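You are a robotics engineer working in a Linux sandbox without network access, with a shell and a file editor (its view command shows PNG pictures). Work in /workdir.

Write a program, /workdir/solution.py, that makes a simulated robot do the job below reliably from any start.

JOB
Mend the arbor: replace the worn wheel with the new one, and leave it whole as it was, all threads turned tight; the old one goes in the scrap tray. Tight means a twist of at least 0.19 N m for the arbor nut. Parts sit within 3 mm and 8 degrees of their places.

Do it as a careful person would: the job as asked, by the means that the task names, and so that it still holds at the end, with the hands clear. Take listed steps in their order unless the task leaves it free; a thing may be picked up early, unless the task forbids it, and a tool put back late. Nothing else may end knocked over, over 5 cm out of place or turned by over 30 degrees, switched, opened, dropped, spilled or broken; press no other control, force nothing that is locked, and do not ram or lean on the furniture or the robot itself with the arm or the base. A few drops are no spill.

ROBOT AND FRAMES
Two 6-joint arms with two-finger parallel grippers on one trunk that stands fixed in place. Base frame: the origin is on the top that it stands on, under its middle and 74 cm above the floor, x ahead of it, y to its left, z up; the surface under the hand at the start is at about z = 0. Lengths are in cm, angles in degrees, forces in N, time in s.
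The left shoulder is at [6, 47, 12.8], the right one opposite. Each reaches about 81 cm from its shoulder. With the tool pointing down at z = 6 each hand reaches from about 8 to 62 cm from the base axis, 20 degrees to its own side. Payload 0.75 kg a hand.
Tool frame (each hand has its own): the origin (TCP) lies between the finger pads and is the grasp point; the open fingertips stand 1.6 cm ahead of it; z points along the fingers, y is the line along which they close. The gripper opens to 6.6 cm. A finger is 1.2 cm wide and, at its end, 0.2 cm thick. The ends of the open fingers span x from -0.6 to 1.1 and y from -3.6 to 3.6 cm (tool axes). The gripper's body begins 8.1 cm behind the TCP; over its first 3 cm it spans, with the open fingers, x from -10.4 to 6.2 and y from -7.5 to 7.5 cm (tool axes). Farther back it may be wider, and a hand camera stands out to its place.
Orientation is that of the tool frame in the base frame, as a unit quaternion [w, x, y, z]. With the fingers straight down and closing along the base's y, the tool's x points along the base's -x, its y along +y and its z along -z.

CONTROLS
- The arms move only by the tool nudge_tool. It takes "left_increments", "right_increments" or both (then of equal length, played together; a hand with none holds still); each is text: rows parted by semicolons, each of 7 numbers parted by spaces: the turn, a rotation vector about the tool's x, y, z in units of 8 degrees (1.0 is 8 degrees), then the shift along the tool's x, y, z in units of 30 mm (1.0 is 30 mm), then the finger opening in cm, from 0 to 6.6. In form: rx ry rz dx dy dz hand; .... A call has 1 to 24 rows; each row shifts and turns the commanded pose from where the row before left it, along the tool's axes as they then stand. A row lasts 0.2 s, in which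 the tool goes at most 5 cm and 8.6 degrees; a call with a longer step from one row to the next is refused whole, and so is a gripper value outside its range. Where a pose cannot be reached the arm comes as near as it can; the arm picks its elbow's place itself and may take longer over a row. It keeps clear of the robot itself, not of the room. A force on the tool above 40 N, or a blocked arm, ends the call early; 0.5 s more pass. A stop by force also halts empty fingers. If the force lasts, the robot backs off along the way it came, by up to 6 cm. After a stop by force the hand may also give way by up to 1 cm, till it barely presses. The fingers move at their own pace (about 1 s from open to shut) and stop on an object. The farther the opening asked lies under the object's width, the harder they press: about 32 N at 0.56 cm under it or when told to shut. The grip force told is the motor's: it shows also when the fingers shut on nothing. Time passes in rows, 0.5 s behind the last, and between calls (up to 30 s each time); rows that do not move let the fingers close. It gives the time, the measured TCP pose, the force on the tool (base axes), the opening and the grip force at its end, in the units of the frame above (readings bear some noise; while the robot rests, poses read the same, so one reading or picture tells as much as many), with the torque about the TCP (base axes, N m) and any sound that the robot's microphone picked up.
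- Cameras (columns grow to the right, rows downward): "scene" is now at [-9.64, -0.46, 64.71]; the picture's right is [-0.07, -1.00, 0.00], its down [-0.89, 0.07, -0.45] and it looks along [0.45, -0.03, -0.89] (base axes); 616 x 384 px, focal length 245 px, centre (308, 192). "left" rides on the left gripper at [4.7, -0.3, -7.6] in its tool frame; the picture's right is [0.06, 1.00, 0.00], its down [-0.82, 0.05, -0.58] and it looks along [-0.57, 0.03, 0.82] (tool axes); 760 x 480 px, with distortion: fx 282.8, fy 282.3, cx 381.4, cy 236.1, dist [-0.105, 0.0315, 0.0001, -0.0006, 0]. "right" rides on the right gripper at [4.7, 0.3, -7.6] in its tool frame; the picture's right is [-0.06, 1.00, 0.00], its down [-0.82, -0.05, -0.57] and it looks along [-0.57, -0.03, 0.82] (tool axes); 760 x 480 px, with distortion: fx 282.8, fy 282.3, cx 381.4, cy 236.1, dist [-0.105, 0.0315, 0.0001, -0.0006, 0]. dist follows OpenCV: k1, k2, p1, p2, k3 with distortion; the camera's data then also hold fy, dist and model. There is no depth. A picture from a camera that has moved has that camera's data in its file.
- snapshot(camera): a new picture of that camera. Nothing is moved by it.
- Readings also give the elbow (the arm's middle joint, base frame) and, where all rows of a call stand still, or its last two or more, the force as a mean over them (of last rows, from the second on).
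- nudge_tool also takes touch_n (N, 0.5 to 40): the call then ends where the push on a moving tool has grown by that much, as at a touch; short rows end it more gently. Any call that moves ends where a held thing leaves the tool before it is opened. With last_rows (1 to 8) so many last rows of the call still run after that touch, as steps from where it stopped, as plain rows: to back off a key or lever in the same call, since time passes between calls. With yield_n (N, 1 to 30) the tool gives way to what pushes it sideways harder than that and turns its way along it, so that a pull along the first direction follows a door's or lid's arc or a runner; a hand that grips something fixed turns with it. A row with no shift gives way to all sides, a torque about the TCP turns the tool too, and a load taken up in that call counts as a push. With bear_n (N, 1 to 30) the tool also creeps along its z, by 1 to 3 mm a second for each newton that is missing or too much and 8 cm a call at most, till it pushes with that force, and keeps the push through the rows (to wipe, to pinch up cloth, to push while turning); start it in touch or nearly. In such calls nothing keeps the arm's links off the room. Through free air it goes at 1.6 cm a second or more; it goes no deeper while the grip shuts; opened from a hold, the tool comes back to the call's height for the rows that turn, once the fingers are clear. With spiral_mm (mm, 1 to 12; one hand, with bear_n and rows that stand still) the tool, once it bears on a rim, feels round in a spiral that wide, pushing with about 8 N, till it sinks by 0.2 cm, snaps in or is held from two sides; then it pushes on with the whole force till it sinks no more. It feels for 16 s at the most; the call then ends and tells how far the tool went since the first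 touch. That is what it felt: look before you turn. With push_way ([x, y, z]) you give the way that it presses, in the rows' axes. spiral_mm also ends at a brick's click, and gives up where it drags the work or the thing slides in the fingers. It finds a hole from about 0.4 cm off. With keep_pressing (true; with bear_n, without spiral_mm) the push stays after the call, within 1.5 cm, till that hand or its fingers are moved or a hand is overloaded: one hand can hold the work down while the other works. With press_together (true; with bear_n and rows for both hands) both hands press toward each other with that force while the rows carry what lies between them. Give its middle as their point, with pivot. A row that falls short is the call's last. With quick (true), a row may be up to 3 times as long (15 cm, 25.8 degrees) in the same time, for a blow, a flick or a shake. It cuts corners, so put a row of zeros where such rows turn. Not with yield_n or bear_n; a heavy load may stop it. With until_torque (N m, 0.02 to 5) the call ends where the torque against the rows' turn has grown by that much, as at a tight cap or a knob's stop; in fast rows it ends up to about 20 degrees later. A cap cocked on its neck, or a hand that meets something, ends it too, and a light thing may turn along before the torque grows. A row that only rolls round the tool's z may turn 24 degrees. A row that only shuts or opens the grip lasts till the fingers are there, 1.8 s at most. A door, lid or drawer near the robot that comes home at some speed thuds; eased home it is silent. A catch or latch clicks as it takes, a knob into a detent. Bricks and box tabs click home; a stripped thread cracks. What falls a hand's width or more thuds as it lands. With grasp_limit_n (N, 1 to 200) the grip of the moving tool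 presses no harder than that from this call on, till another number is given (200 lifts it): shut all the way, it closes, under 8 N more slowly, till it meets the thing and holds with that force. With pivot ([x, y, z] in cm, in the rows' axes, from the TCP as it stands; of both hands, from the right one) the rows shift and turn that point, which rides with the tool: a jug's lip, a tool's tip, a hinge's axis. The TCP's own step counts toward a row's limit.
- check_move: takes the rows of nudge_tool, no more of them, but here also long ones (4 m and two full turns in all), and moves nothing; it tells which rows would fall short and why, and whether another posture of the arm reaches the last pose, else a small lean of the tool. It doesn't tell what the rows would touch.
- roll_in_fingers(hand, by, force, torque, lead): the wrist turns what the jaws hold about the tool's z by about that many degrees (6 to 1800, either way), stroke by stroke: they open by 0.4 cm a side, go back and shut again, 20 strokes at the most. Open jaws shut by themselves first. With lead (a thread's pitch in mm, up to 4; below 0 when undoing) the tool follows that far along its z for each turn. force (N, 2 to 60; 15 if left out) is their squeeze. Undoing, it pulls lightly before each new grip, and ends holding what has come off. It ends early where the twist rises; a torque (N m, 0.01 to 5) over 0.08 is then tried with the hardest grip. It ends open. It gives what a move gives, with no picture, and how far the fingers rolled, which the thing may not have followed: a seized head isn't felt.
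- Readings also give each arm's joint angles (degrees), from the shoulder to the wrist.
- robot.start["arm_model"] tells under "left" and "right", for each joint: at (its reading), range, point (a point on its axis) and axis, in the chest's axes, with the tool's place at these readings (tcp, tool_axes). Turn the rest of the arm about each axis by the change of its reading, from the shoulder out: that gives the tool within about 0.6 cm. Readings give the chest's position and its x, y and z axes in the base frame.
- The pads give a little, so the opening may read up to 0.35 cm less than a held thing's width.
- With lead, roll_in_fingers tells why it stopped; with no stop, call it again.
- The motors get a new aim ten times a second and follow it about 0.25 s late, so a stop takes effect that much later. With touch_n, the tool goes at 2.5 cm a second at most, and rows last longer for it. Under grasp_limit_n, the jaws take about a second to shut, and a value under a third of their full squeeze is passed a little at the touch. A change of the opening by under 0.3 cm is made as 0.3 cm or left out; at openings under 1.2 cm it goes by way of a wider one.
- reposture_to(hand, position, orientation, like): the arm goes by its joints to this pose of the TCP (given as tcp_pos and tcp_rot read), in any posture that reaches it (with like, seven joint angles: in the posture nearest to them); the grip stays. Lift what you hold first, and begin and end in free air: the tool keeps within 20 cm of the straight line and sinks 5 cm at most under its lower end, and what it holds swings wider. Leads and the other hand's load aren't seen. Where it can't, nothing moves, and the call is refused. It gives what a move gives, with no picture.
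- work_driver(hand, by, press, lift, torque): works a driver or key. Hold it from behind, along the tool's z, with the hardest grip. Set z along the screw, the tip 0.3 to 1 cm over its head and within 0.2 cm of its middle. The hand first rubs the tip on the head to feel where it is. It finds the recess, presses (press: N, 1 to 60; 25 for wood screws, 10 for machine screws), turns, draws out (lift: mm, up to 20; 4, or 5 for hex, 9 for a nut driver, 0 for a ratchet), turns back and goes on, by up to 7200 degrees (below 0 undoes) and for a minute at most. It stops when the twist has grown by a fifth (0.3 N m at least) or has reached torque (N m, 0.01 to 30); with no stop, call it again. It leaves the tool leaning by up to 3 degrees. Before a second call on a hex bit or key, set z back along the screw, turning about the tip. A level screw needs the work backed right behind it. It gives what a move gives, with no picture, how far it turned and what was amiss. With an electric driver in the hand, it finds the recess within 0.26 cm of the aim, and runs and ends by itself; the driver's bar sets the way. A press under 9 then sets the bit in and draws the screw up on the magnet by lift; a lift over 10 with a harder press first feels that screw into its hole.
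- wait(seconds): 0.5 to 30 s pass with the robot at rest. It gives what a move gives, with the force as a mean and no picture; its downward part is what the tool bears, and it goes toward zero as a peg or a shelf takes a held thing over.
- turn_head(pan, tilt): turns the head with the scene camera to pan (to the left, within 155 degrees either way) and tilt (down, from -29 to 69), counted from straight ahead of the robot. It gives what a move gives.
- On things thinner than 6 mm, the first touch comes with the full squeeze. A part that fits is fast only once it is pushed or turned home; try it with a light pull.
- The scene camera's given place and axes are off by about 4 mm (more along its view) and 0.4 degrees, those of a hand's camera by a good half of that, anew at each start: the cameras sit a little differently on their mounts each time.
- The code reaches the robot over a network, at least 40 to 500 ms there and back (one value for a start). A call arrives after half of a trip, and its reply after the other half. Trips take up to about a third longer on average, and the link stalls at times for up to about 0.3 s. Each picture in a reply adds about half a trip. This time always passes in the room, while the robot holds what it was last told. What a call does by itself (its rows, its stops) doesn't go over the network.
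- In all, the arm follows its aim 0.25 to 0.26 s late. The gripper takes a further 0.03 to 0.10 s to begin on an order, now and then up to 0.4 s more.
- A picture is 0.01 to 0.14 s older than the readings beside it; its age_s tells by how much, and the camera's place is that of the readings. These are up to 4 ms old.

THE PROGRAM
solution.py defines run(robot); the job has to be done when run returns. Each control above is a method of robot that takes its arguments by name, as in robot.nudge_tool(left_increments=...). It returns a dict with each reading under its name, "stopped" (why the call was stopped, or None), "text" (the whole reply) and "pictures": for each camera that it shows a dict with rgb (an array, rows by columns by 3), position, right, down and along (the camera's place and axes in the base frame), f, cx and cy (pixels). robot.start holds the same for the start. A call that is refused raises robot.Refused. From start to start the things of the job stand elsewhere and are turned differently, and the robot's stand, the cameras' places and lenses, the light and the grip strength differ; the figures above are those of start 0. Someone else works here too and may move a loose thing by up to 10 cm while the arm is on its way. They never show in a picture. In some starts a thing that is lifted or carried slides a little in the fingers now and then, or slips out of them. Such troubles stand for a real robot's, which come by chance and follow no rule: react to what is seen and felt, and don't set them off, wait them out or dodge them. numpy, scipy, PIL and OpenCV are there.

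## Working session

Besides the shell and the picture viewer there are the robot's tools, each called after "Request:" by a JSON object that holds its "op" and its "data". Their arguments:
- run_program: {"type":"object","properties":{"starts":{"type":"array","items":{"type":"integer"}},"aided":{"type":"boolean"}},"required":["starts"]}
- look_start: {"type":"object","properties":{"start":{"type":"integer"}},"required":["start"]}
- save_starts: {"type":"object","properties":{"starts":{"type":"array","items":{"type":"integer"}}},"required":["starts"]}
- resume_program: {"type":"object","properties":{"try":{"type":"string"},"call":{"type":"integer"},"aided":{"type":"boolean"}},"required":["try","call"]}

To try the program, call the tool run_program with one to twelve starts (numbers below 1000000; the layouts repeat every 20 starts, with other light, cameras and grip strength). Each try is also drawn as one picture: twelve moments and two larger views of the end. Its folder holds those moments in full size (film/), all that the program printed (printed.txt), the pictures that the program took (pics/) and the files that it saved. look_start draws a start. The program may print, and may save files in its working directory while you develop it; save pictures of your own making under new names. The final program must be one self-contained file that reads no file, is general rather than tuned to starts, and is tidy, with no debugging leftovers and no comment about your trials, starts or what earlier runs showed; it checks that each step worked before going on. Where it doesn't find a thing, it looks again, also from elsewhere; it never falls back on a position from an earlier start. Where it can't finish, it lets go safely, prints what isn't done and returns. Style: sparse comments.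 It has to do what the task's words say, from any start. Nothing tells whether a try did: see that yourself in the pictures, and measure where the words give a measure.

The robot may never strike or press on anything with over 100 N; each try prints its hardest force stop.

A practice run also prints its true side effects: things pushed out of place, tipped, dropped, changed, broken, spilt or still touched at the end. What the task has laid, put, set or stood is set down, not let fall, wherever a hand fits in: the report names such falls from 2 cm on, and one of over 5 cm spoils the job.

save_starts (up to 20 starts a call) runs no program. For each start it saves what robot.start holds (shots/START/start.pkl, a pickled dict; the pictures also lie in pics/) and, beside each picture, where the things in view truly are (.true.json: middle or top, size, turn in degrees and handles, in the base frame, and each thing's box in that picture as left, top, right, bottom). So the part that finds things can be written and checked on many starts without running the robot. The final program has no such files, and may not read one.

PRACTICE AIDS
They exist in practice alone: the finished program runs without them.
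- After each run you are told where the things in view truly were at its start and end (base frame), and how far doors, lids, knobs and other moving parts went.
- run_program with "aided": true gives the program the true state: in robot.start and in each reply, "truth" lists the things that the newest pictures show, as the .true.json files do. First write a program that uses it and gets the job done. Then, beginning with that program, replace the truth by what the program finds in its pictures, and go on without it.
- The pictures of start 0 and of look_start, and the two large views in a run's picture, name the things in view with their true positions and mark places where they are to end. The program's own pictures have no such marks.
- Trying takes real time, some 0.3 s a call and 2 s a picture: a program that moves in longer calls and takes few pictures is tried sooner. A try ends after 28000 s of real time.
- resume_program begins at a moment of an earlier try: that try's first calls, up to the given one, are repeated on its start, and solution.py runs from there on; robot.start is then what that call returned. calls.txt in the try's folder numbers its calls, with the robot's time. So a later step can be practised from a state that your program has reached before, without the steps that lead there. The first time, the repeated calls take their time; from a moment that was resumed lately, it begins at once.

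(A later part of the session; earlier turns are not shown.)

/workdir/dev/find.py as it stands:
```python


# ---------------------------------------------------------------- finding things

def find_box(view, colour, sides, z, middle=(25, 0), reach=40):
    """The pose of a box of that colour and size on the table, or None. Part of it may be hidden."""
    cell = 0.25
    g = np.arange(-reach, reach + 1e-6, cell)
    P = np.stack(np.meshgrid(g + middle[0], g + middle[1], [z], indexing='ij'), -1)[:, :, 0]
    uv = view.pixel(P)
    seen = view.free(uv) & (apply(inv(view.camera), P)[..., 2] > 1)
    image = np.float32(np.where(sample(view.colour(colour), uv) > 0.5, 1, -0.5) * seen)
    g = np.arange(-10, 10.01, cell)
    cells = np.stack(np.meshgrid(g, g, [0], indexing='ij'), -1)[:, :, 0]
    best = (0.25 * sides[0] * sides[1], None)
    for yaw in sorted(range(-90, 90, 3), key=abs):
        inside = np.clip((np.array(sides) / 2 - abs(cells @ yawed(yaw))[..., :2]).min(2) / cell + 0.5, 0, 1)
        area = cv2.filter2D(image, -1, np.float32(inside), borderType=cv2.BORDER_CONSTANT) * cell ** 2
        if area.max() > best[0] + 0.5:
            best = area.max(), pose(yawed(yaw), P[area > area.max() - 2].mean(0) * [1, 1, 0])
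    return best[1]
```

```bash
cd /workdir; wc -l dev/*.py; cat dev/x.py dev/dbg.py dev/build.sh dev/load.py
```

```text
   46 dev/base.py
   18 dev/cam.py
  513 dev/core.py
   71 dev/dbg.py
   31 dev/e1.py
   34 dev/e2.py
   21 dev/find.py
   21 dev/fing.py
  455 dev/job.py
   16 dev/load.py
   18 dev/mont.py
   99 dev/parts.py
   13 dev/plot.py
   65 dev/t1.py
   43 dev/t2.py
   35 dev/t3.py
   19 dev/t4.py
   29 dev/t5.py
   18 dev/t6.py
    8 dev/t7.py
   70 dev/t8.py
   70 dev/t8b.py
   53 dev/vis0.py
    9 dev/x.py
 1775 total
def run(robot):
    robot=Spy(robot);j=JOB[0]=Job(robot)
    try:
        for k,(name,step) in enumerate(j.steps()):
            print('STEP',k,name);step();save_job(j,str(k))
        j.travel(upright(j.axis+(0,12,0),20))
    except Trouble as e: print('TROUBLE',e)
    finally: dump()
    print('.\n'*1200)


import pickle, os, sys, functools
np.set_printoptions(precision=2,suppress=True,linewidth=200)
LOG=[];TAG=[''];CALLS=[0];JOB=[None];NOW=[0.]
PARTS={p.name:p for p in (NEW,WORN,SPACER,BLUE,FLANGE,NUT,CAP)}
class Spy:
    def __init__(s,robot): s._r=robot;s.start=robot.start;s.Refused=robot.Refused;s.last=None
    def __getattr__(s,n):
        f=getattr(s._r,n)
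        def g(**k):
            r=f(**k);CALLS[0]+=1;s.last=r;NOW[0]=r.get('time',NOW[0])
            if n!='snapshot':
                keys=('time','left_','right_','chest','head','left joints','right joints')
                x=' / '.join(x for x in r['text'].split('\n') if x and not x.startswith(keys))
                x=x.replace('the force on the tool changed by as much as was asked','touch').replace("; the commanded pose now lies on the row's line, as far along as the tool got",'')
                if x: print('      >> #%d'%CALLS[0],x[:260])
            elif k['camera']=='scene':
                pic=dict(r['pictures']['scene']);pic['rgb']=cv2.imencode('.jpg',pic['rgb'],[cv2.IMWRITE_JPEG_QUALITY,98])[1]
                LOG.append(dict(pic=pic,side='scene',truth=r.get('truth'),tag=TAG[0],call=CALLS[0]))
            return r
        return g
_look=Hand.look
def _dbg_look(self):
    v=_look(self);r=self.robot.last
    pic=dict(r['pictures'][self.side]); pic['rgb']=cv2.imencode('.png',pic['rgb'],[cv2.IMWRITE_PNG_COMPRESSION,1])[1]
    j=JOB[0]
    v.rec=dict(pic=pic,side=self.side,q=self.q.copy(),tool=self.tool,mount=self.mount,given_mount=self.given_mount,width=self.width,truth=r.get('truth'),tag=TAG[0],time=NOW[0],call=CALLS[0],force=self.force)
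    if j: v.rec.update(A=j.arbor,stack=[p.name for p in j.stack],part=j.part and j.part.name,grasp=j.grasp,loose={p.name:x for p,x in j.loose.items()})
    LOG.append(v.rec); self.truth=r.get('truth')
    return v
Hand.look=_dbg_look
_sighted=Hand.sighted
def _s(self,camera,learn):
    b=self.tool;_sighted(self,camera,learn);d=gap(self.tool,b);LOG[-1]['camera']=camera
    print('      sighted L%d'%(len(LOG)-1),d[:3],np.degrees(d[3:]))
Hand.sighted=_s
def show(h,t=''):
    T=h.tool;l=h.reply;j=JOB[0];o=j.axis if j and j.arbor is not None else 0
    print('    %s #%d t%.0f'%(t,CALLS[0],NOW[0]),T[:3,3]-o,'z',np.round(np.degrees(T[:2,2]),1),'yaw %.0f'%yaw_of(T),'F',h.force,'T',l[h.side+'_torque'],'w',h.width,'g',l[h.side+'_grip_force'])
def truth(h,*names):
    print('      truth',[(t['name'],t['centre'],t['yaw'],t['tilt']) for t in (getattr(h,'truth',0) or []) if 'centre' in t and any(n in t['name'] for n in names)])
def dump(): pickle.dump(LOG,open('log.pkl','wb'))
def _wrap(name):
    f=getattr(Job,name)
    def g(self,*a,**k):
        old=TAG[0];TAG[0]=name+' '+' '.join(x.name for x in a if isinstance(x,Part));t=TAG[0]
        try: r=f(self,*a,**k)
        except Trouble as e: print('  !!',t,e);show(self.hand);raise
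        finally: TAG[0]=old
        show(self.hand,t+(' -> %s'%(r,) if isinstance(r,(float,int,np.floating)) else ''));return r
    setattr(Job,name,g)
for _n in 'survey search fetch reach_down close_on draw_off park scrap slide_on lower_onto undo_nut do_up_nut press_cap turn_home slide_down best_yaw recover put_on'.split():
    if hasattr(Job,_n): _wrap(_n)
def _wrapf(name):
    f=globals()[name]
    def g(*a,**k):
        r=f(*a,**k);p=[x for x in a if isinstance(x,Part)]
        o=JOB[0].axis if JOB[0] and JOB[0].arbor is not None and name=='find_lying' else 0
        print('      %s L%d'%(name,len(LOG)-1),p[0].name if p else a[1],None if r is None else (r-o if r.ndim==1 else (r[:3,3],np.degrees(r[:2,2]),round(yaw_of(r)))));return r
    globals()[name]=g
for _n in ('find_held','find_lying','find_box'): _wrapf(_n)
def save_job(j,name):
    d=dict(j.__dict__);d.pop('robot');h=d.pop('hand')
    d['stack']=[p.name for p in j.stack];d['loose']={p.name:x for p,x in j.loose.items()};d['part']=j.part and j.part.name
    pickle.dump((d,{k:v for k,v in h.__dict__.items() if k not in('robot','reply')},CALLS[0]),open('state_%s.pkl'%name,'wb'));print('STATE',name,CALLS[0])
def load_job(path,robot):
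    d,hd,CALLS[0]=pickle.load(open(path,'rb'));j=Job.__new__(Job);j.__dict__.update(d);j.robot=robot
    j.stack=[PARTS[n] for n in d['stack']];j.loose={PARTS[n]:x for n,x in d['loose'].items()};j.part=d['part'] and PARTS[d['part']]
    h=Hand.__new__(Hand);h.__dict__.update(hd);h.robot=robot;j.hand=h;h.take(robot.wait(seconds=.5));JOB[0]=j
    return j
cd /workdir; cat dev/core.py dev/find.py dev/parts.py dev/job.py dev/dbg.py dev/x.py > solution.py; python3 -m py_compile solution.py
import sys,pickle,glob;sys.path.insert(0,'/workdir/dev')
exec(open('/workdir/dev/core.py').read());exec(open('/workdir/dev/find.py').read());exec(open('/workdir/dev/parts.py').read())
def load(run):
    return pickle.load(open(glob.glob(f'/workdir/runs/{run:03d}_*')[0]+'/log.pkl','rb'))
def view_of(l):
    p=dict(l['pic']);p['rgb']=cv2.imdecode(p['rgb'],1);v=View(p);v.camera=l['tool']@l['mount'];block_fingers(v,inv(l['mount']),l['width']);return v
def pretty(v,s=1):
    im=(np.clip(v.rgb*.75,0,1)**.7*255).astype(np.uint8)
    return cv2.resize(im,None,fx=s,fy=s,interpolation=cv2.INTER_CUBIC) if s!=1 else im
def dots(im,uv,s=1,c=(255,0,0)):
    for a in uv: cv2.circle(im,tuple(int(x) for x in (a+.5)*s),1,c,-1)
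def tile(ims,cols,out='/tmp/m.png'):
    h=max(i.shape[0] for i in ims);w=max(i.shape[1] for i in ims);W=np.zeros((h*((len(ims)+cols-1)//cols),w*cols,3),np.uint8)
    for k,i in enumerate(ims): W[k//cols*h:k//cols*h+i.shape[0],k%cols*w:k%cols*w+i.shape[1]]=i
    cv2.imwrite(out,W[...,::-1])
def label(im,t): cv2.putText(im,str(t),(4,14),0,.5,(255,255,0),1,cv2.LINE_AA);return im
```

```bash
cd /workdir; cat dev/core.py
```

```text
from functools import partial

import numpy as np
import cv2
from scipy.ndimage import maximum_filter1d
from scipy.optimize import least_squares
from scipy.spatial.transform import Rotation

UP = np.array([0.0, 0.0, 1.0])
DOWN = np.diag([-1.0, 1.0, -1.0])
OPEN = 6.6
TIP = 1.6
FINGER_EDGES = (((-0.223, 0.026, 1.25), (-1.377, 0.343, -1.95), 24, (-1, 0, 0)),
                ((0.953, 0.295, 1.25), (1.588, 1.755, -2.0), 24, (1, 0, 0)),
                ((0.15, 0, TIP), (0.8, 0, TIP), 12, (0, 0, 1)))

PLATE = (5.51, 6.51, 1.45)
BOLTS = [(4.355 * a, 5.355 * b) for a in (-1, 1) for b in (-1, 1)]


class Trouble(Exception):
    """The job can't go on."""


class Miss(Trouble):
    """A step has failed and can be tried again."""


# ---------------------------------------------------------------- geometry

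def unit(v):
    return v / (np.linalg.norm(v, axis=-1, keepdims=True) + 1e-12)


def turn(vec):
    return cv2.Rodrigues(np.asarray(vec, float))[0]


def turn_of(R):
    return Rotation.from_matrix(R).as_rotvec()


def yawed(degrees):
    return turn(np.radians(degrees) * UP)


def pose(R, p):
    T = np.eye(4)
    T[:3, :3], T[:3, 3] = R, p
    return T


def upright(place, z, yaw=0):
    """The tool's pose with the fingers straight down."""
    return pose(yawed(yaw) @ DOWN, (place[0], place[1], z))


def yaw_of(T):
    return np.degrees(np.arctan2(-T[0, 1], T[1, 1]))


def shift(x, y, z):
    return pose(np.eye(3), (x, y, z))


def inv(T):
    return pose(T[:3, :3].T, -T[:3, :3].T @ T[:3, 3])


def apply(T, P):
    return np.asarray(P, float) @ T[:3, :3].T + T[:3, 3]


def twist(x, centre):
    R = turn(x[3:6])
    return pose(R, centre - R @ centre + x[:3])


def gap(A, B):
    """Shift and rotation vector that lead from pose B to pose A."""
    return np.r_[A[:3, 3] - B[:3, 3], turn_of(A[:3, :3] @ B[:3, :3].T)]


def between(A, B, t):
    d = gap(B, A) * t
    return pose(turn(d[3:]) @ A[:3, :3], A[:3, 3] + d[:3])


def compass(n):
    a = np.linspace(0, 2 * np.pi, n, endpoint=False)
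    return np.c_[np.cos(a), np.sin(a), 0 * a]


def square_up(M):
    u, _, v = np.linalg.svd(np.asarray(M, float))
    return u @ v


# ---------------------------------------------------------------- pictures

def sample(image, uv):
    flat = uv.reshape(len(uv), -1, 2).astype(np.float32)
    out = cv2.remap(image, flat[..., 0], flat[..., 1], cv2.INTER_LINEAR, borderMode=cv2.BORDER_REPLICATE)
    return out.reshape(uv.shape[:-1] + image.shape[2:])


class View:
    """A white-balanced picture with its lens and its camera's pose."""

    def __init__(self, pic):
        rgb = np.asarray(pic['rgb'], np.float32)
        self.size = np.array(rgb.shape[1::-1])
        self.f = np.array([pic['f'], pic.get('fy', pic['f'])])
        self.c = np.array([pic['cx'], pic['cy']])
        self.dist = np.array(pic.get('dist', np.zeros(5)), float)
        self.given = pose(square_up(np.array([pic['right'], pic['down'], pic['along']]).T), pic['position'])
        self.camera = self.given
        px = cv2.blur(rgb, (5, 5))[:len(rgb) * 2 // 3:4, ::4].reshape(-1, 3)
        px = px[px.min(1) >= np.percentile(px.min(1), 55)]
        self.rgb = rgb / np.maximum(np.median(px, 0), 1)
        self.blocked = np.zeros(rgb.shape[:2], np.uint8)
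        self.maps = {}

    def project(self, Q):
        z = np.maximum(Q[..., 2], 1e-2)
        x, y = np.clip(Q[..., 0] / z, -4, 4), np.clip(Q[..., 1] / z, -4, 4)
        k1, k2, p1, p2, k3 = self.dist
        r2 = x * x + y * y
        k = 1 + r2 * (k1 + r2 * (k2 + r2 * k3))
        return self.c + self.f * np.stack([x * k + 2 * p1 * x * y + p2 * (r2 + 2 * x * x),
                                           y * k + 2 * p2 * x * y + p1 * (r2 + 2 * y * y)], -1)

    def pixel(self, P):
        return self.project(apply(inv(self.camera), P))

    def free(self, uv):
        inside = ((uv > 3) & (uv < self.size - 4)).all(-1)
        at = np.clip(np.rint(uv), 0, self.size - 1).astype(int)
        return inside & (self.blocked[at[..., 1], at[..., 0]] == 0)

    def block(self, Q, margin):
        """Marks what a convex thing, given in the camera's axes, hides."""
        hull = cv2.convexHull(np.int32(self.project(Q)))
        cv2.fillConvexPoly(self.blocked, hull, 1)
        cv2.polylines(self.blocked, [hull], True, 1, 2 * margin)

    def edge_field(self):
        """Per pixel, the direction of an edge as a vector of twice its angle, up to 1 long."""
        if 'edges' not in self.maps:
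            soft = cv2.GaussianBlur(np.sqrt(self.rgb + 0.02), (0, 0), 1.3)
            dv, du = np.gradient(soft, axis=(0, 1))
            field = np.dstack([(du * du - dv * dv).sum(2), (2 * du * dv).sum(2)])
            field /= np.linalg.norm(field, axis=2, keepdims=True) + 0.012 ** 2
            self.maps['edges'] = cv2.GaussianBlur(field, (0, 0), 0.8)
        return self.maps['edges']

    def colour(self, name):
        """Per pixel, from 0 to 1, how much it has that colour."""
        if name not in self.maps:
            soft = cv2.GaussianBlur(self.rgb, (0, 0), 0.9)
            total = soft.sum(2)
            r, g, b = np.moveaxis(soft, 2, 0) / (total + 0.1)
            value = {
                'green': lambda: (g - np.maximum(r, b)) / 0.05,
                'bolt': lambda: 1 - (g - np.maximum(r, b)) / 0.05,
                'blue': lambda: np.minimum((b - r - 0.05) / 0.1, (b - g - 0.01) / 0.05),
                'yellow': lambda: np.minimum(r - b - 0.08, (g - b - 0.06) * 2) / 0.15,
                'red': lambda: (r - g - 0.04) / 0.1,
                'dark': lambda: 1.25 - total / 2.2,
            }[name]()
            self.maps[name] = np.clip(value, 0, 1).astype(np.float32)
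        return self.maps[name]


class Drum:
    """An upright cylinder of a model. Without a colour it only hides others."""

    def __init__(self, colour, radius, low, high, at=(0, 0)):
        self.colour, self.radius, self.low, self.high = colour, radius, low, high
        self.at = np.array([at[0], at[1], 0.0])

    def corners(self):
        ring = self.at + self.radius * compass(24)
        return np.vstack([ring + self.low * UP, ring + self.high * UP])

    def outline(self, eye):
        """Points of the outline seen from eye, with tangents and outward directions."""
        out = compass(int(np.clip(self.radius * 26, 12, 60)))
        along = np.cross(UP, out)
        e = (eye - self.at) * [1, 1, 0]
        facing = out @ e > self.radius
        pieces = []
        for z, sign in ((self.high, 1), (self.low, -1)):
            m = facing != (sign * (eye[2] - z) > 0)
            pieces.append((self.at + self.radius * out[m] + z * UP, along[m], out[m] + sign * 0.3 * UP))
        n = int((self.high - self.low) * np.linalg.norm(e) / np.linalg.norm(eye - self.high * UP) / 0.2)
        if n and np.linalg.norm(e) > 1.05 * self.radius:
            z = self.low + (np.arange(n) + 0.5) / n * (self.high - self.low)
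            for sign in (-1, 1):
                side = turn(sign * np.arccos(self.radius / np.linalg.norm(e)) * UP) @ unit(e)
                pieces.append((self.at + self.radius * side + z[:, None] * UP, np.tile(UP, (n, 1)), np.tile(side, (n, 1))))
        return [np.vstack(c) for c in zip(*pieces)]

    def hides(self, P, eye):
        d = P - eye
        dz = np.where(abs(d[:, 2]) < 1e-6, 1e-6, d[:, 2])
        lo, hi = np.clip(np.sort([(self.low - eye[2]) / dz, (self.high - eye[2]) / dz], 0), 0, 0.99)
        e = (self.at - eye)[:2]
        t = np.clip(d[:, :2] @ e / ((d[:, :2] ** 2).sum(1) + 1e-9), lo, hi)
        return (hi > lo) & (np.linalg.norm(t[:, None] * d[:, :2] - e, axis=1) < self.radius + 0.12)


class Circle(Drum):
    """An edge on a top face."""

    def __init__(self, radius, z):
        super().__init__('steel', radius, z, z)

    def outline(self, eye):
        out = compass(int(np.clip(self.radius * 26, 18, 50)))
        return self.radius * out + self.high * UP, np.cross(UP, out), out

    def hides(self, P, eye):
        return np.zeros(len(P), bool)


class Slab:
    """A box that stands on the origin of a model."""

    def __init__(self, colour, half_x, half_y, height):
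        self.colour, self.half, self.height = colour, (half_x, half_y), height

    def outline(self, eye):
        pieces = []
        for axis in (0, 1):
            along = np.eye(3)[1 - axis]
            s = np.arange(0.8 - self.half[1 - axis], self.half[1 - axis] - 0.7, 0.35)
            for out in (np.eye(3)[axis], -np.eye(3)[axis]):
                z = 0 if eye @ out > self.half[axis] else self.height
                pieces.append((self.half[axis] * out + s[:, None] * along + z * UP,
                               np.tile(along, (len(s), 1)), np.tile(out, (len(s), 1))))
        return [np.vstack(c) for c in zip(*pieces)]

    def hides(self, P, eye):
        return np.zeros(len(P), bool)


def contour(view, T, model):
    """The model's visible outline: colours, points, pixels and outward normals. T leads from model to camera."""
    eye = inv(T)[:3, 3]
    pieces = []
    for solid in model:
        if solid.colour:
            P, along, out = solid.outline(eye)
            seen = np.ones(len(P), bool)
            for other in model:
                if other is not solid:
                    seen &= ~other.hides(P, eye)
            pieces.append((np.full(seen.sum(), solid.colour, object), P[seen], along[seen], out[seen]))
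    names, P, along, out = [np.concatenate(c) for c in zip(*pieces)]
    uv = view.project(apply(T, P))
    normal = unit(view.project(apply(T, P + 0.01 * along)) - uv)[:, ::-1] * [1, -1]
    normal *= np.sign(((view.project(apply(T, P + 0.01 * out)) - uv) * normal).sum(1))[:, None]
    seen = view.free(uv) & (apply(T, P)[:, 2] > 1)
    return names[seen], P[seen], uv[seen], normal[seen]


def find_edges(view, names, uv, normal, reach):
    """How far along each normal the edge lies; NaN where there is none."""
    s = np.arange(-reach - 1, reach + 1.01, 0.25)
    grid = (uv[:, None, None] + s[:, None, None] * normal[:, None, None]
            + np.linspace(-1.5, 1.5, 4)[:, None] * (normal[:, ::-1] * [1, -1])[:, None, None])
    profile = sample(view.rgb, grid).mean(2)
    score = np.linalg.norm(profile[:, :-8] - profile[:, 8:], axis=2) / 0.05
    s = s[4:-4]
    if reach > 2.5:
        for name in set(names) - {'steel'}:
            profile = sample(view.colour(name), grid[names == name]).mean(2)
            score[names == name] = (profile[:, :-8] - profile[:, 8:]) / 0.08
        score = score * np.exp(-0.35 * (s / reach) ** 2)
    best = score.argmax(1)
    return np.where((score.max(1) > 1) & (best > 0) & (best < len(s) - 1), s[best], np.nan)


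def fit_model(view, T, model, centre, spread, reaches, edges=contour):
    """Moves the model, by about spread (cm, degrees) around centre, onto the picture's edges.

    Gives the new transform, the share of the outline that lies on an edge, and the number of such points."""
    spread = np.r_[spread[:3], np.radians(spread[3:])]
    x, start, hits = np.zeros(6), T, np.zeros(0, bool)
    for reach in reaches:
        names, P, uv, normal = edges(view, T, model)
        if len(P) < 8:
            return start, 0.0, 0
        d = find_edges(view, names, uv, normal, reach)
        ok = np.isfinite(d)
        aim = uv[ok] + d[ok, None] * normal[ok]

        def miss(y):
            return ((view.project(apply(start @ twist(y, centre), P[ok])) - aim) * normal[ok]).sum(1)

        scale = max(0.6, reach / 4)
        for _ in range(4):
            r = miss(x)
            J = np.array([miss(x + e) - r for e in 1e-4 * np.eye(6)]).T / 1e-4
            w = 0.25 / (1 + (r / scale) ** 2) / scale ** 2
            x = x - np.linalg.solve(J.T @ (w[:, None] * J) + np.diag(spread ** -2), J.T @ (w * r) + x / spread ** 2)
        T = start @ twist(x, centre)
        hits = np.zeros(len(P), bool)
        hits[ok] = abs(miss(x)) < 1.0
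    return T, hits.mean(), hits.sum()


def best_shift(view, T, model, reach, edges=contour):
    """The shift in the picture that best lays the model's outline on its colours."""
    names, _, uv, normal = edges(view, T, model)
    steps = np.arange(-reach, reach + 1, 2.0)
    shifts = np.stack(np.meshgrid(steps, steps), -1).reshape(-1, 1, 2)
    score = np.zeros(len(shifts))
    for name in set(names) - {'bolt', 'steel'}:
        m = names == name
        for depth in (2.5, 6):
            score += (sample(view.colour(name), uv[m] - depth * normal[m] + shifts)
                      - sample(view.colour(name), uv[m] + depth * normal[m] + shifts)).sum(1)
    return shifts[score.argmax(), 0]


def finger_edges(view, T, opening):
    """The fingers' outline, in the form that contour gives. T leads from tool to camera."""
    P, along, out = [], [], []
    for side in (-1, 1):
        for a, b, n, o in FINGER_EDGES:
            a, b = (np.array([a, b]) + [0, opening / 2, 0]) * [1, side, 1]
            P.append(np.linspace(a, b, n))
            along.append(np.tile(b - a, (n, 1)))
            out.append(np.tile(o, (n, 1)))
    P, along, out = np.vstack(P), np.vstack(along), np.vstack(out)
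    uv = view.project(apply(T, P))
    normal = unit(view.project(apply(T, P + 0.01 * along)) - uv)[:, ::-1] * [1, -1]
    normal *= np.sign(((view.project(apply(T, P + 0.01 * out)) - uv) * normal).sum(1))[:, None]
    return np.full(len(P), 'dark', object), P, uv, normal


def block_fingers(view, T, opening):
    for side in (-1, 1):
        face = [(-0.1, 0, TIP), (0.9, 0, TIP), (0.9, 0.2, TIP), (-2.6, 0.6, -5.5), (2.2, 3.2, -5.5), (1.6, 9, -5.5), (-2, 9, -5.5)]
        view.block(apply(T, (np.array(face) + [0, opening / 2, 0]) * [1, side, 1]), 4)


# ---------------------------------------------------------------- an arm

class Hand:
    """One arm. Poses are the tool's true ones: the readings, corrected by what its camera has shown."""

    PLAY = np.radians([0.18, 0.55, 0.42, 0.25, 0.25, 0.2])

    def __init__(self, robot, side):
        self.robot, self.side = robot, side
        start = robot.start
        model = start['arm_model'][side]
        chest = pose(square_up(np.array(start['chest axes']).T), start['chest position'])
        self.joints = [i for i, a in enumerate(model['axis']) if np.any(a)]
        self.points = apply(chest, model['point'])[self.joints]
        self.axes = unit(np.array(model['axis'], float)[self.joints]) @ chest[:3, :3].T
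        self.home_q = np.radians(model['at'])[self.joints]
        self.range = np.radians(model['range'])[self.joints]
        self.home = chest @ pose(square_up(np.array(model['tool_axes']).T), model['tcp'])
        self.slack = np.zeros(6)
        self.take(start)
        self.opening = min(self.width, OPEN)
        self.given_mount = inv(self.chain(self.q)[0]) @ View(start['pictures'][side]).given
        self.mount = self.given_mount
        self.errors = np.zeros(11)
        self.local = np.zeros(6)
        self.sightings = []

    def chain(self, q):
        T, columns = np.eye(4), []
        for angle, point, axis in zip(q - self.home_q, self.points, self.axes):
            columns.append((apply(T, point), T[:3, :3] @ axis))
            T = T @ twist(np.r_[0, 0, 0, axis * angle], point)
        T = T @ self.home
        points, axes = map(np.array, zip(*columns))
        return T, np.vstack([np.cross(axes, T[:3, 3] - points).T, axes.T])

    def modelled(self, q, errors):
        """Errors: the joints' offsets, a shift of the base, and the sag of shoulder and elbow with the reach."""
        reach = (np.linalg.norm((self.chain(q)[0][:3, 3] - self.points[0])[:2]) - 40) / 20
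        T, J = self.chain(q + errors[:6] + reach * np.r_[0, errors[9:], 0, 0, 0])
        return shift(*errors[6:9]) @ T, J

    def true_at(self, q):
        T, J = self.modelled(q, self.errors)
        return pose(turn(self.local[3:]) @ T[:3, :3], T[:3, 3] + self.local[:3]), J

    @staticmethod
    def solve(forward, T, q):
        weight = np.array([1, 1, 1, 20, 20, 20])
        for _ in range(30):
            now, J = forward(q)
            miss, J = gap(T, now) * weight, J * weight[:, None]
            if abs(miss).max() < 0.003:
                return q, True
            step = np.linalg.solve(J.T @ J + 0.05 * np.eye(6), J.T @ miss)
            q = q + step / max(1, abs(step).max() / 0.3)
        return q, False

    def reaches(self, T):
        q, ok = self.solve(self.true_at, T, self.home_q)
        return ok and (q > self.range[:, 0] + [0.1, 0.1, 0.3, 0.1, 0.1, 0.1]).all() and (q < self.range[:, 1] - 0.1).all()

    def take(self, reply):
        self.reply = reply
        w, x, y, z = reply[self.side + '_tcp_rot']
        read = pose(Rotation.from_quat([x, y, z, w]).as_matrix(), reply[self.side + '_tcp_pos'])
        self.q = self.solve(self.chain, read, np.radians(reply[self.side + '_joint angles'])[self.joints])[0]
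        self.width = reply[self.side + '_width']
        self.force = np.array(reply[self.side + '_contact_force'])

    @property
    def tool(self):
        return self.true_at(self.q)[0]

    def look(self):
        view = View(self.robot.snapshot(camera=self.side)['pictures'][self.side])
        view.camera = self.tool @ self.mount
        block_fingers(view, inv(self.mount), self.width)
        return view

    def find_mount(self, view):
        """Where the camera really sits, from the open fingers in its picture."""
        T = inv(self.given_mount)
        du, dv = best_shift(view, T, self.width, 16, finger_edges)
        T = shift(du * 10 / view.f[0], dv * 10 / view.f[1], 0) @ T
        T, share, _ = fit_model(view, T, self.width, self.given_mount[:3, 3], [0.6, 0.6, 0.6, 0.1, 0.1, 0.1],
                                (14, 10, 7, 5, 3, 2, 2), finger_edges)
        if share > 0.6:
            self.mount = inv(T)
        return share

    def sighted(self, camera, learn):
        """Takes in the camera's true pose as a picture has shown it."""
        if learn:
            self.sightings.append((self.q, camera))
            spread = np.r_[np.radians([3, 3, 3, 5, 5, 4]), 0.5, 0.5, 0.4, np.radians([0.5, 0.5])]
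            noise = np.r_[[0.05] * 3, np.radians([0.15] * 3)]
            self.errors = spread * least_squares(lambda x: np.r_[np.concatenate(
                [gap(c @ inv(self.mount), self.modelled(q, x * spread)[0]) / noise for q, c in self.sightings]), x],
                self.errors / spread, max_nfev=6).x
        self.local = gap(camera @ inv(self.mount), self.modelled(self.q, self.errors)[0])

    def send(self, rows, **options):
        text = '; '.join(' '.join('%.4f' % v for v in row) for row in rows)
        self.take(self.robot.nudge_tool(**{self.side + '_increments': text}, **options))
        return self.reply['stopped']

    def follow(self, poses, **options):
        """One row for each pose. Every joint is led ahead by its play, so that friction doesn't hold it back."""
        poses = list(poses)
        while poses:
            q, slack, rows = self.q, self.slack, []
            before = self.chain(q + slack)[0]
            while poses and len(rows) < 24:
                after, ok = self.solve(self.true_at, poses[0], q)
                if not ok:
                    raise Trouble('a place is out of reach')
                lead = np.clip(slack + 12 * (after - q), -self.PLAY, self.PLAY)
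                aim = self.chain(after + lead)[0]
                step = inv(before) @ aim
                row = np.r_[np.degrees(turn_of(step[:3, :3])) / 8, step[:3, 3] / 3, self.opening]
                if np.linalg.norm(row[:3]) > 1.06 or np.linalg.norm(row[3:6]) > 1.6:
                    poses.insert(0, between(self.true_at(q)[0], poses[0], 0.5))
                    continue
                q, slack, before = after, lead, aim
                rows.append(row)
                poses.pop(0)
            stopped = self.send(rows, **options)
            self.slack = np.zeros(6) if stopped else np.clip(q + slack - self.q, -self.PLAY, self.PLAY)
            if stopped:
                return stopped
        return None

    def way(self, *targets, at, step):
        poses = []
        for T in targets:
            d = gap(T, at)
            if abs(yaw_of(T) - yaw_of(at)) > 170:
                d[3:] = np.radians(yaw_of(T) - yaw_of(at)) * UP
            n = int(max(np.linalg.norm(d[:3]) / step, np.degrees(np.linalg.norm(d[3:])) / 7)) + 1
            poses += [pose(turn(d[3:] * i / n) @ at[:3, :3], at[:3, 3] + d[:3] * i / n) for i in range(1, n)] + [T]
            at = T
        return poses

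    def move(self, *targets, step=2.5, **options):
        return self.follow(self.way(*targets, at=self.tool, step=step), **options)

    def settle(self, T, within=0.06, tries=5):
        for _ in range(tries):
            d = gap(T, self.tool)
            if np.linalg.norm(d[:2]) < within and abs(d[2]) < 2 * within and np.linalg.norm(d[3:5]) < 0.1 * within:
                return True
            self.move(T)
        return False

    def grip(self, opening, **options):
        self.opening = opening
        return self.send([[0, 0, 0, 0, 0, 0, opening]], **options)

    def roll(self, yaw, step=22, **options):
        """Turns the upright tool to that yaw by the wrist alone."""
        by = yaw_of(self.tool) - yaw
        n = min(int(abs(by) / step) + 1, 24)
        return self.send([[0, 0, by / n / 8, 0, 0, 0, self.opening]] * n, **options)
```

```bash
cd /workdir; cat dev/find.py dev/parts.py
```

```text
# ---------------------------------------------------------------- finding things

def find_box(view, colour, sides, z, middle=(25, 0), reach=40):
    """The pose of a box of that colour and size on the table, or None. Part of it may be hidden."""
    cell = 0.25
    g = np.arange(-reach, reach + 1e-6, cell)
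    P = np.stack(np.meshgrid(g + middle[0], g + middle[1], [z], indexing='ij'), -1)[:, :, 0]
    uv = view.pixel(P)
    seen = view.free(uv) & (apply(inv(view.camera), P)[..., 2] > 1)
    image = np.float32(np.where(sample(view.colour(colour), uv) > 0.5, 1, -0.5) * seen)
    g = np.arange(-10, 10.01, cell)
    cells = np.stack(np.meshgrid(g, g, [0], indexing='ij'), -1)[:, :, 0]
    best = (0.25 * sides[0] * sides[1], None)
    for yaw in sorted(range(-90, 90, 3), key=abs):
        inside = np.clip((np.array(sides) / 2 - abs(cells @ yawed(yaw))[..., :2]).min(2) / cell + 0.5, 0, 1)
        area = cv2.filter2D(image, -1, np.float32(inside), borderType=cv2.BORDER_CONSTANT) * cell ** 2
        if area.max() > best[0] + 0.5:
            best = area.max(), pose(yawed(yaw), P[area > area.max() - 2].mean(0) * [1, 1, 0])
    return best[1]


# ---------------------------------------------------------------- the parts

class Part:
    """A round part. Seat is the height of its underside on the arbor, hold that of the TCP over its underside."""

    def __init__(self, name, colour, radius, height, circles, seat, hold, rim=None):
        self.name, self.colour, self.radius, self.height = name, colour, radius, height
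        self.circles, self.seat, self.hold = circles, seat, hold
        self.rim = rim or (0, height)

    def model(self, z=0):
        return [Drum('steel', self.radius, z + self.rim[0], z + self.rim[1])] + [Circle(r, z + self.height) for r in self.circles]


NEW = Part('new wheel', 'pink', 2.9, 1.6, (0.88, 2.14), 4.4, 2.05)
WORN = Part('worn wheel', 'maroon', 2.9, 1.6, (0.88, 2.14), 4.4, 2.05)
SPACER = Part('spacer', 'yellow', 1.8, 1.8, (0.88,), 6.0, 2.1)
BLUE = Part('blue wheel', 'blue', 2.9, 1.3, (0.88, 2.14), 7.8, 2.0)
FLANGE = Part('flange', 'steel', 2.0, 1.0, (0.88,), 9.1, 1.95)
NUT = Part('nut', 'dark', 1.89, 1.5, (0.68,), 10.15, 2.05, (0.55, 1.5))
CAP = Part('cap', 'yellow', 1.0, 1.6, (), 11.9, 2.05, (0, 1.4))


def outline_scores(view, T, part, places):
    """How well the picture's edges follow the part's outline at each place. T leads from their frame to the camera."""
    out = compass(20)
    facing = (inv(T)[:3, 3] - places) @ out.T > part.radius
    rings = [(part.radius, np.where(facing, *part.rim)[..., None])] + [(r, part.height) for r in part.circles]
    total, count = 0, 0
    for k, (radius, z) in enumerate(rings):
        uv = view.project(apply(T, places[:, None] + radius * out + z * UP).astype(np.float32))
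        flat = view.project(apply(T, places[:, None] + radius * out).astype(np.float32)) if k == 0 else uv
        du, dv = np.moveaxis(unit(np.roll(flat, 1, 1) - np.roll(flat, -1, 1)), 2, 0)
        field, free = sample(view.edge_field(), uv), view.free(uv) * (1 if k == 0 else 0.6)
        total = total + (free * (field[..., 0] * (dv * dv - du * du) - field[..., 1] * 2 * du * dv)).sum(1)
        count = count + np.maximum(free.sum(1), 0.6 * len(out) * (1 if k == 0 else 0.6))
    return total / count


def table_places(view, part, middle, reach, level=0):
    """Places within reach of middle, two pixels apart in the picture."""
    uv = np.mgrid[4:view.size[0]:2, 4:view.size[1]:2].reshape(2, -1).T.astype(float)
    K = np.array([[view.f[0], 0, view.c[0]], [0, view.f[1], view.c[1]], [0, 0, 1]])
    rays = np.c_[cv2.undistortPoints(uv[:, None], K, view.dist)[:, 0], np.ones(len(uv))] @ view.camera[:3, :3].T
    eye = view.camera[:3, 3]
    P = eye + rays * ((eye[2] - level - part.height) / np.maximum(-rays[:, 2:], 1e-3)) - part.height * UP
    return P[(np.linalg.norm(P[:, :2] - middle[:2], axis=1) < reach) & (unit(rays)[:, 2] < -0.45) & view.free(uv)]


def has_colour(view, T, part):
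    """Whether the part's top face, at the pose T (part to camera), has the part's colour."""
    inner = max(part.circles, default=0.1)
    shades = []
    for radii, z in ((np.linspace(inner + 0.2, part.radius - 0.25, 3), part.height), (part.radius + np.array([0.9, 1.3]), 0)):
        uv = view.project(apply(T, radii[:, None, None] * compass(24) + z * UP))
        free = view.free(uv)
        shades.append(np.median(sample(view.rgb, uv)[free], 0) if free.sum() > 5 else np.ones(3))
    r, g, b = shades[0] / np.clip(shades[1].mean(), 0.5, 1.1)
    grey = np.ptp([r, g, b]) < 0.2
    return {'pink': r - g > 0.2 and b > g - 0.05,
            'maroon': 0.03 < r - g < 0.2 and b > g - 0.05,
            'yellow': r - b > 0.25 and g - b > 0.12 and (part is not CAP or shades[1][0] - shades[1][2] < 0.2),
            'blue': b - r > 0.15 and b - g > 0.05,
            'steel': grey and g > 0.45,
            'dark': grey and g < 0.85}[part.colour]


def candidates(view, T, part, places, spread, most=6):
    """The part's likeliest poses, each with the share of its outline that lies on edges."""
    if not len(places):
        return
    scores = np.concatenate([outline_scores(view, T, part, p) for p in np.array_split(places, len(places) // 8000 + 1)])
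    for _ in range(most):
        best = scores.argmax()
        if scores[best] < 0.3:
            return
        fit, share, count = fit_model(view, T @ shift(*places[best]), part.model(), part.height * UP, spread, (4, 3, 2, 2))
        yield fit, share if count > 12 else 0, scores[best]
        scores[np.linalg.norm(places - places[best], axis=1) < part.radius] = 0


def find_lying(view, part, middle, reach, level=0, least=0.5):
    """Where the part lies flat on that level, or None."""
    found = [(share, apply(view.camera, fit[:3, 3]))
             for fit, share, _ in candidates(view, inv(view.camera), part, table_places(view, part, middle, reach, level),
                                             [0.3, 0.3, 0.25, 0.5, 0.5, 0.01])
             if share > least and has_colour(view, fit, part)]
    return max(found, key=lambda f: f[0])[1] if found else None


def find_held(view, mount, part):
    """The pose of the part between the fingers, in the tool's frame, or None."""
    places = np.mgrid[-1.5:1.51:0.06, -0.1:0.11:0.1, -1.2:0.61:0.1].reshape(3, -1).T - part.hold * UP
    for fit, share, _ in candidates(view, inv(mount) @ pose(DOWN, (0, 0, 0)), part, places, [0.3, 0.1, 0.3, 0.5, 2, 0.01], 1):
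        if share > 0.4:
            return mount @ fit
    return None
```

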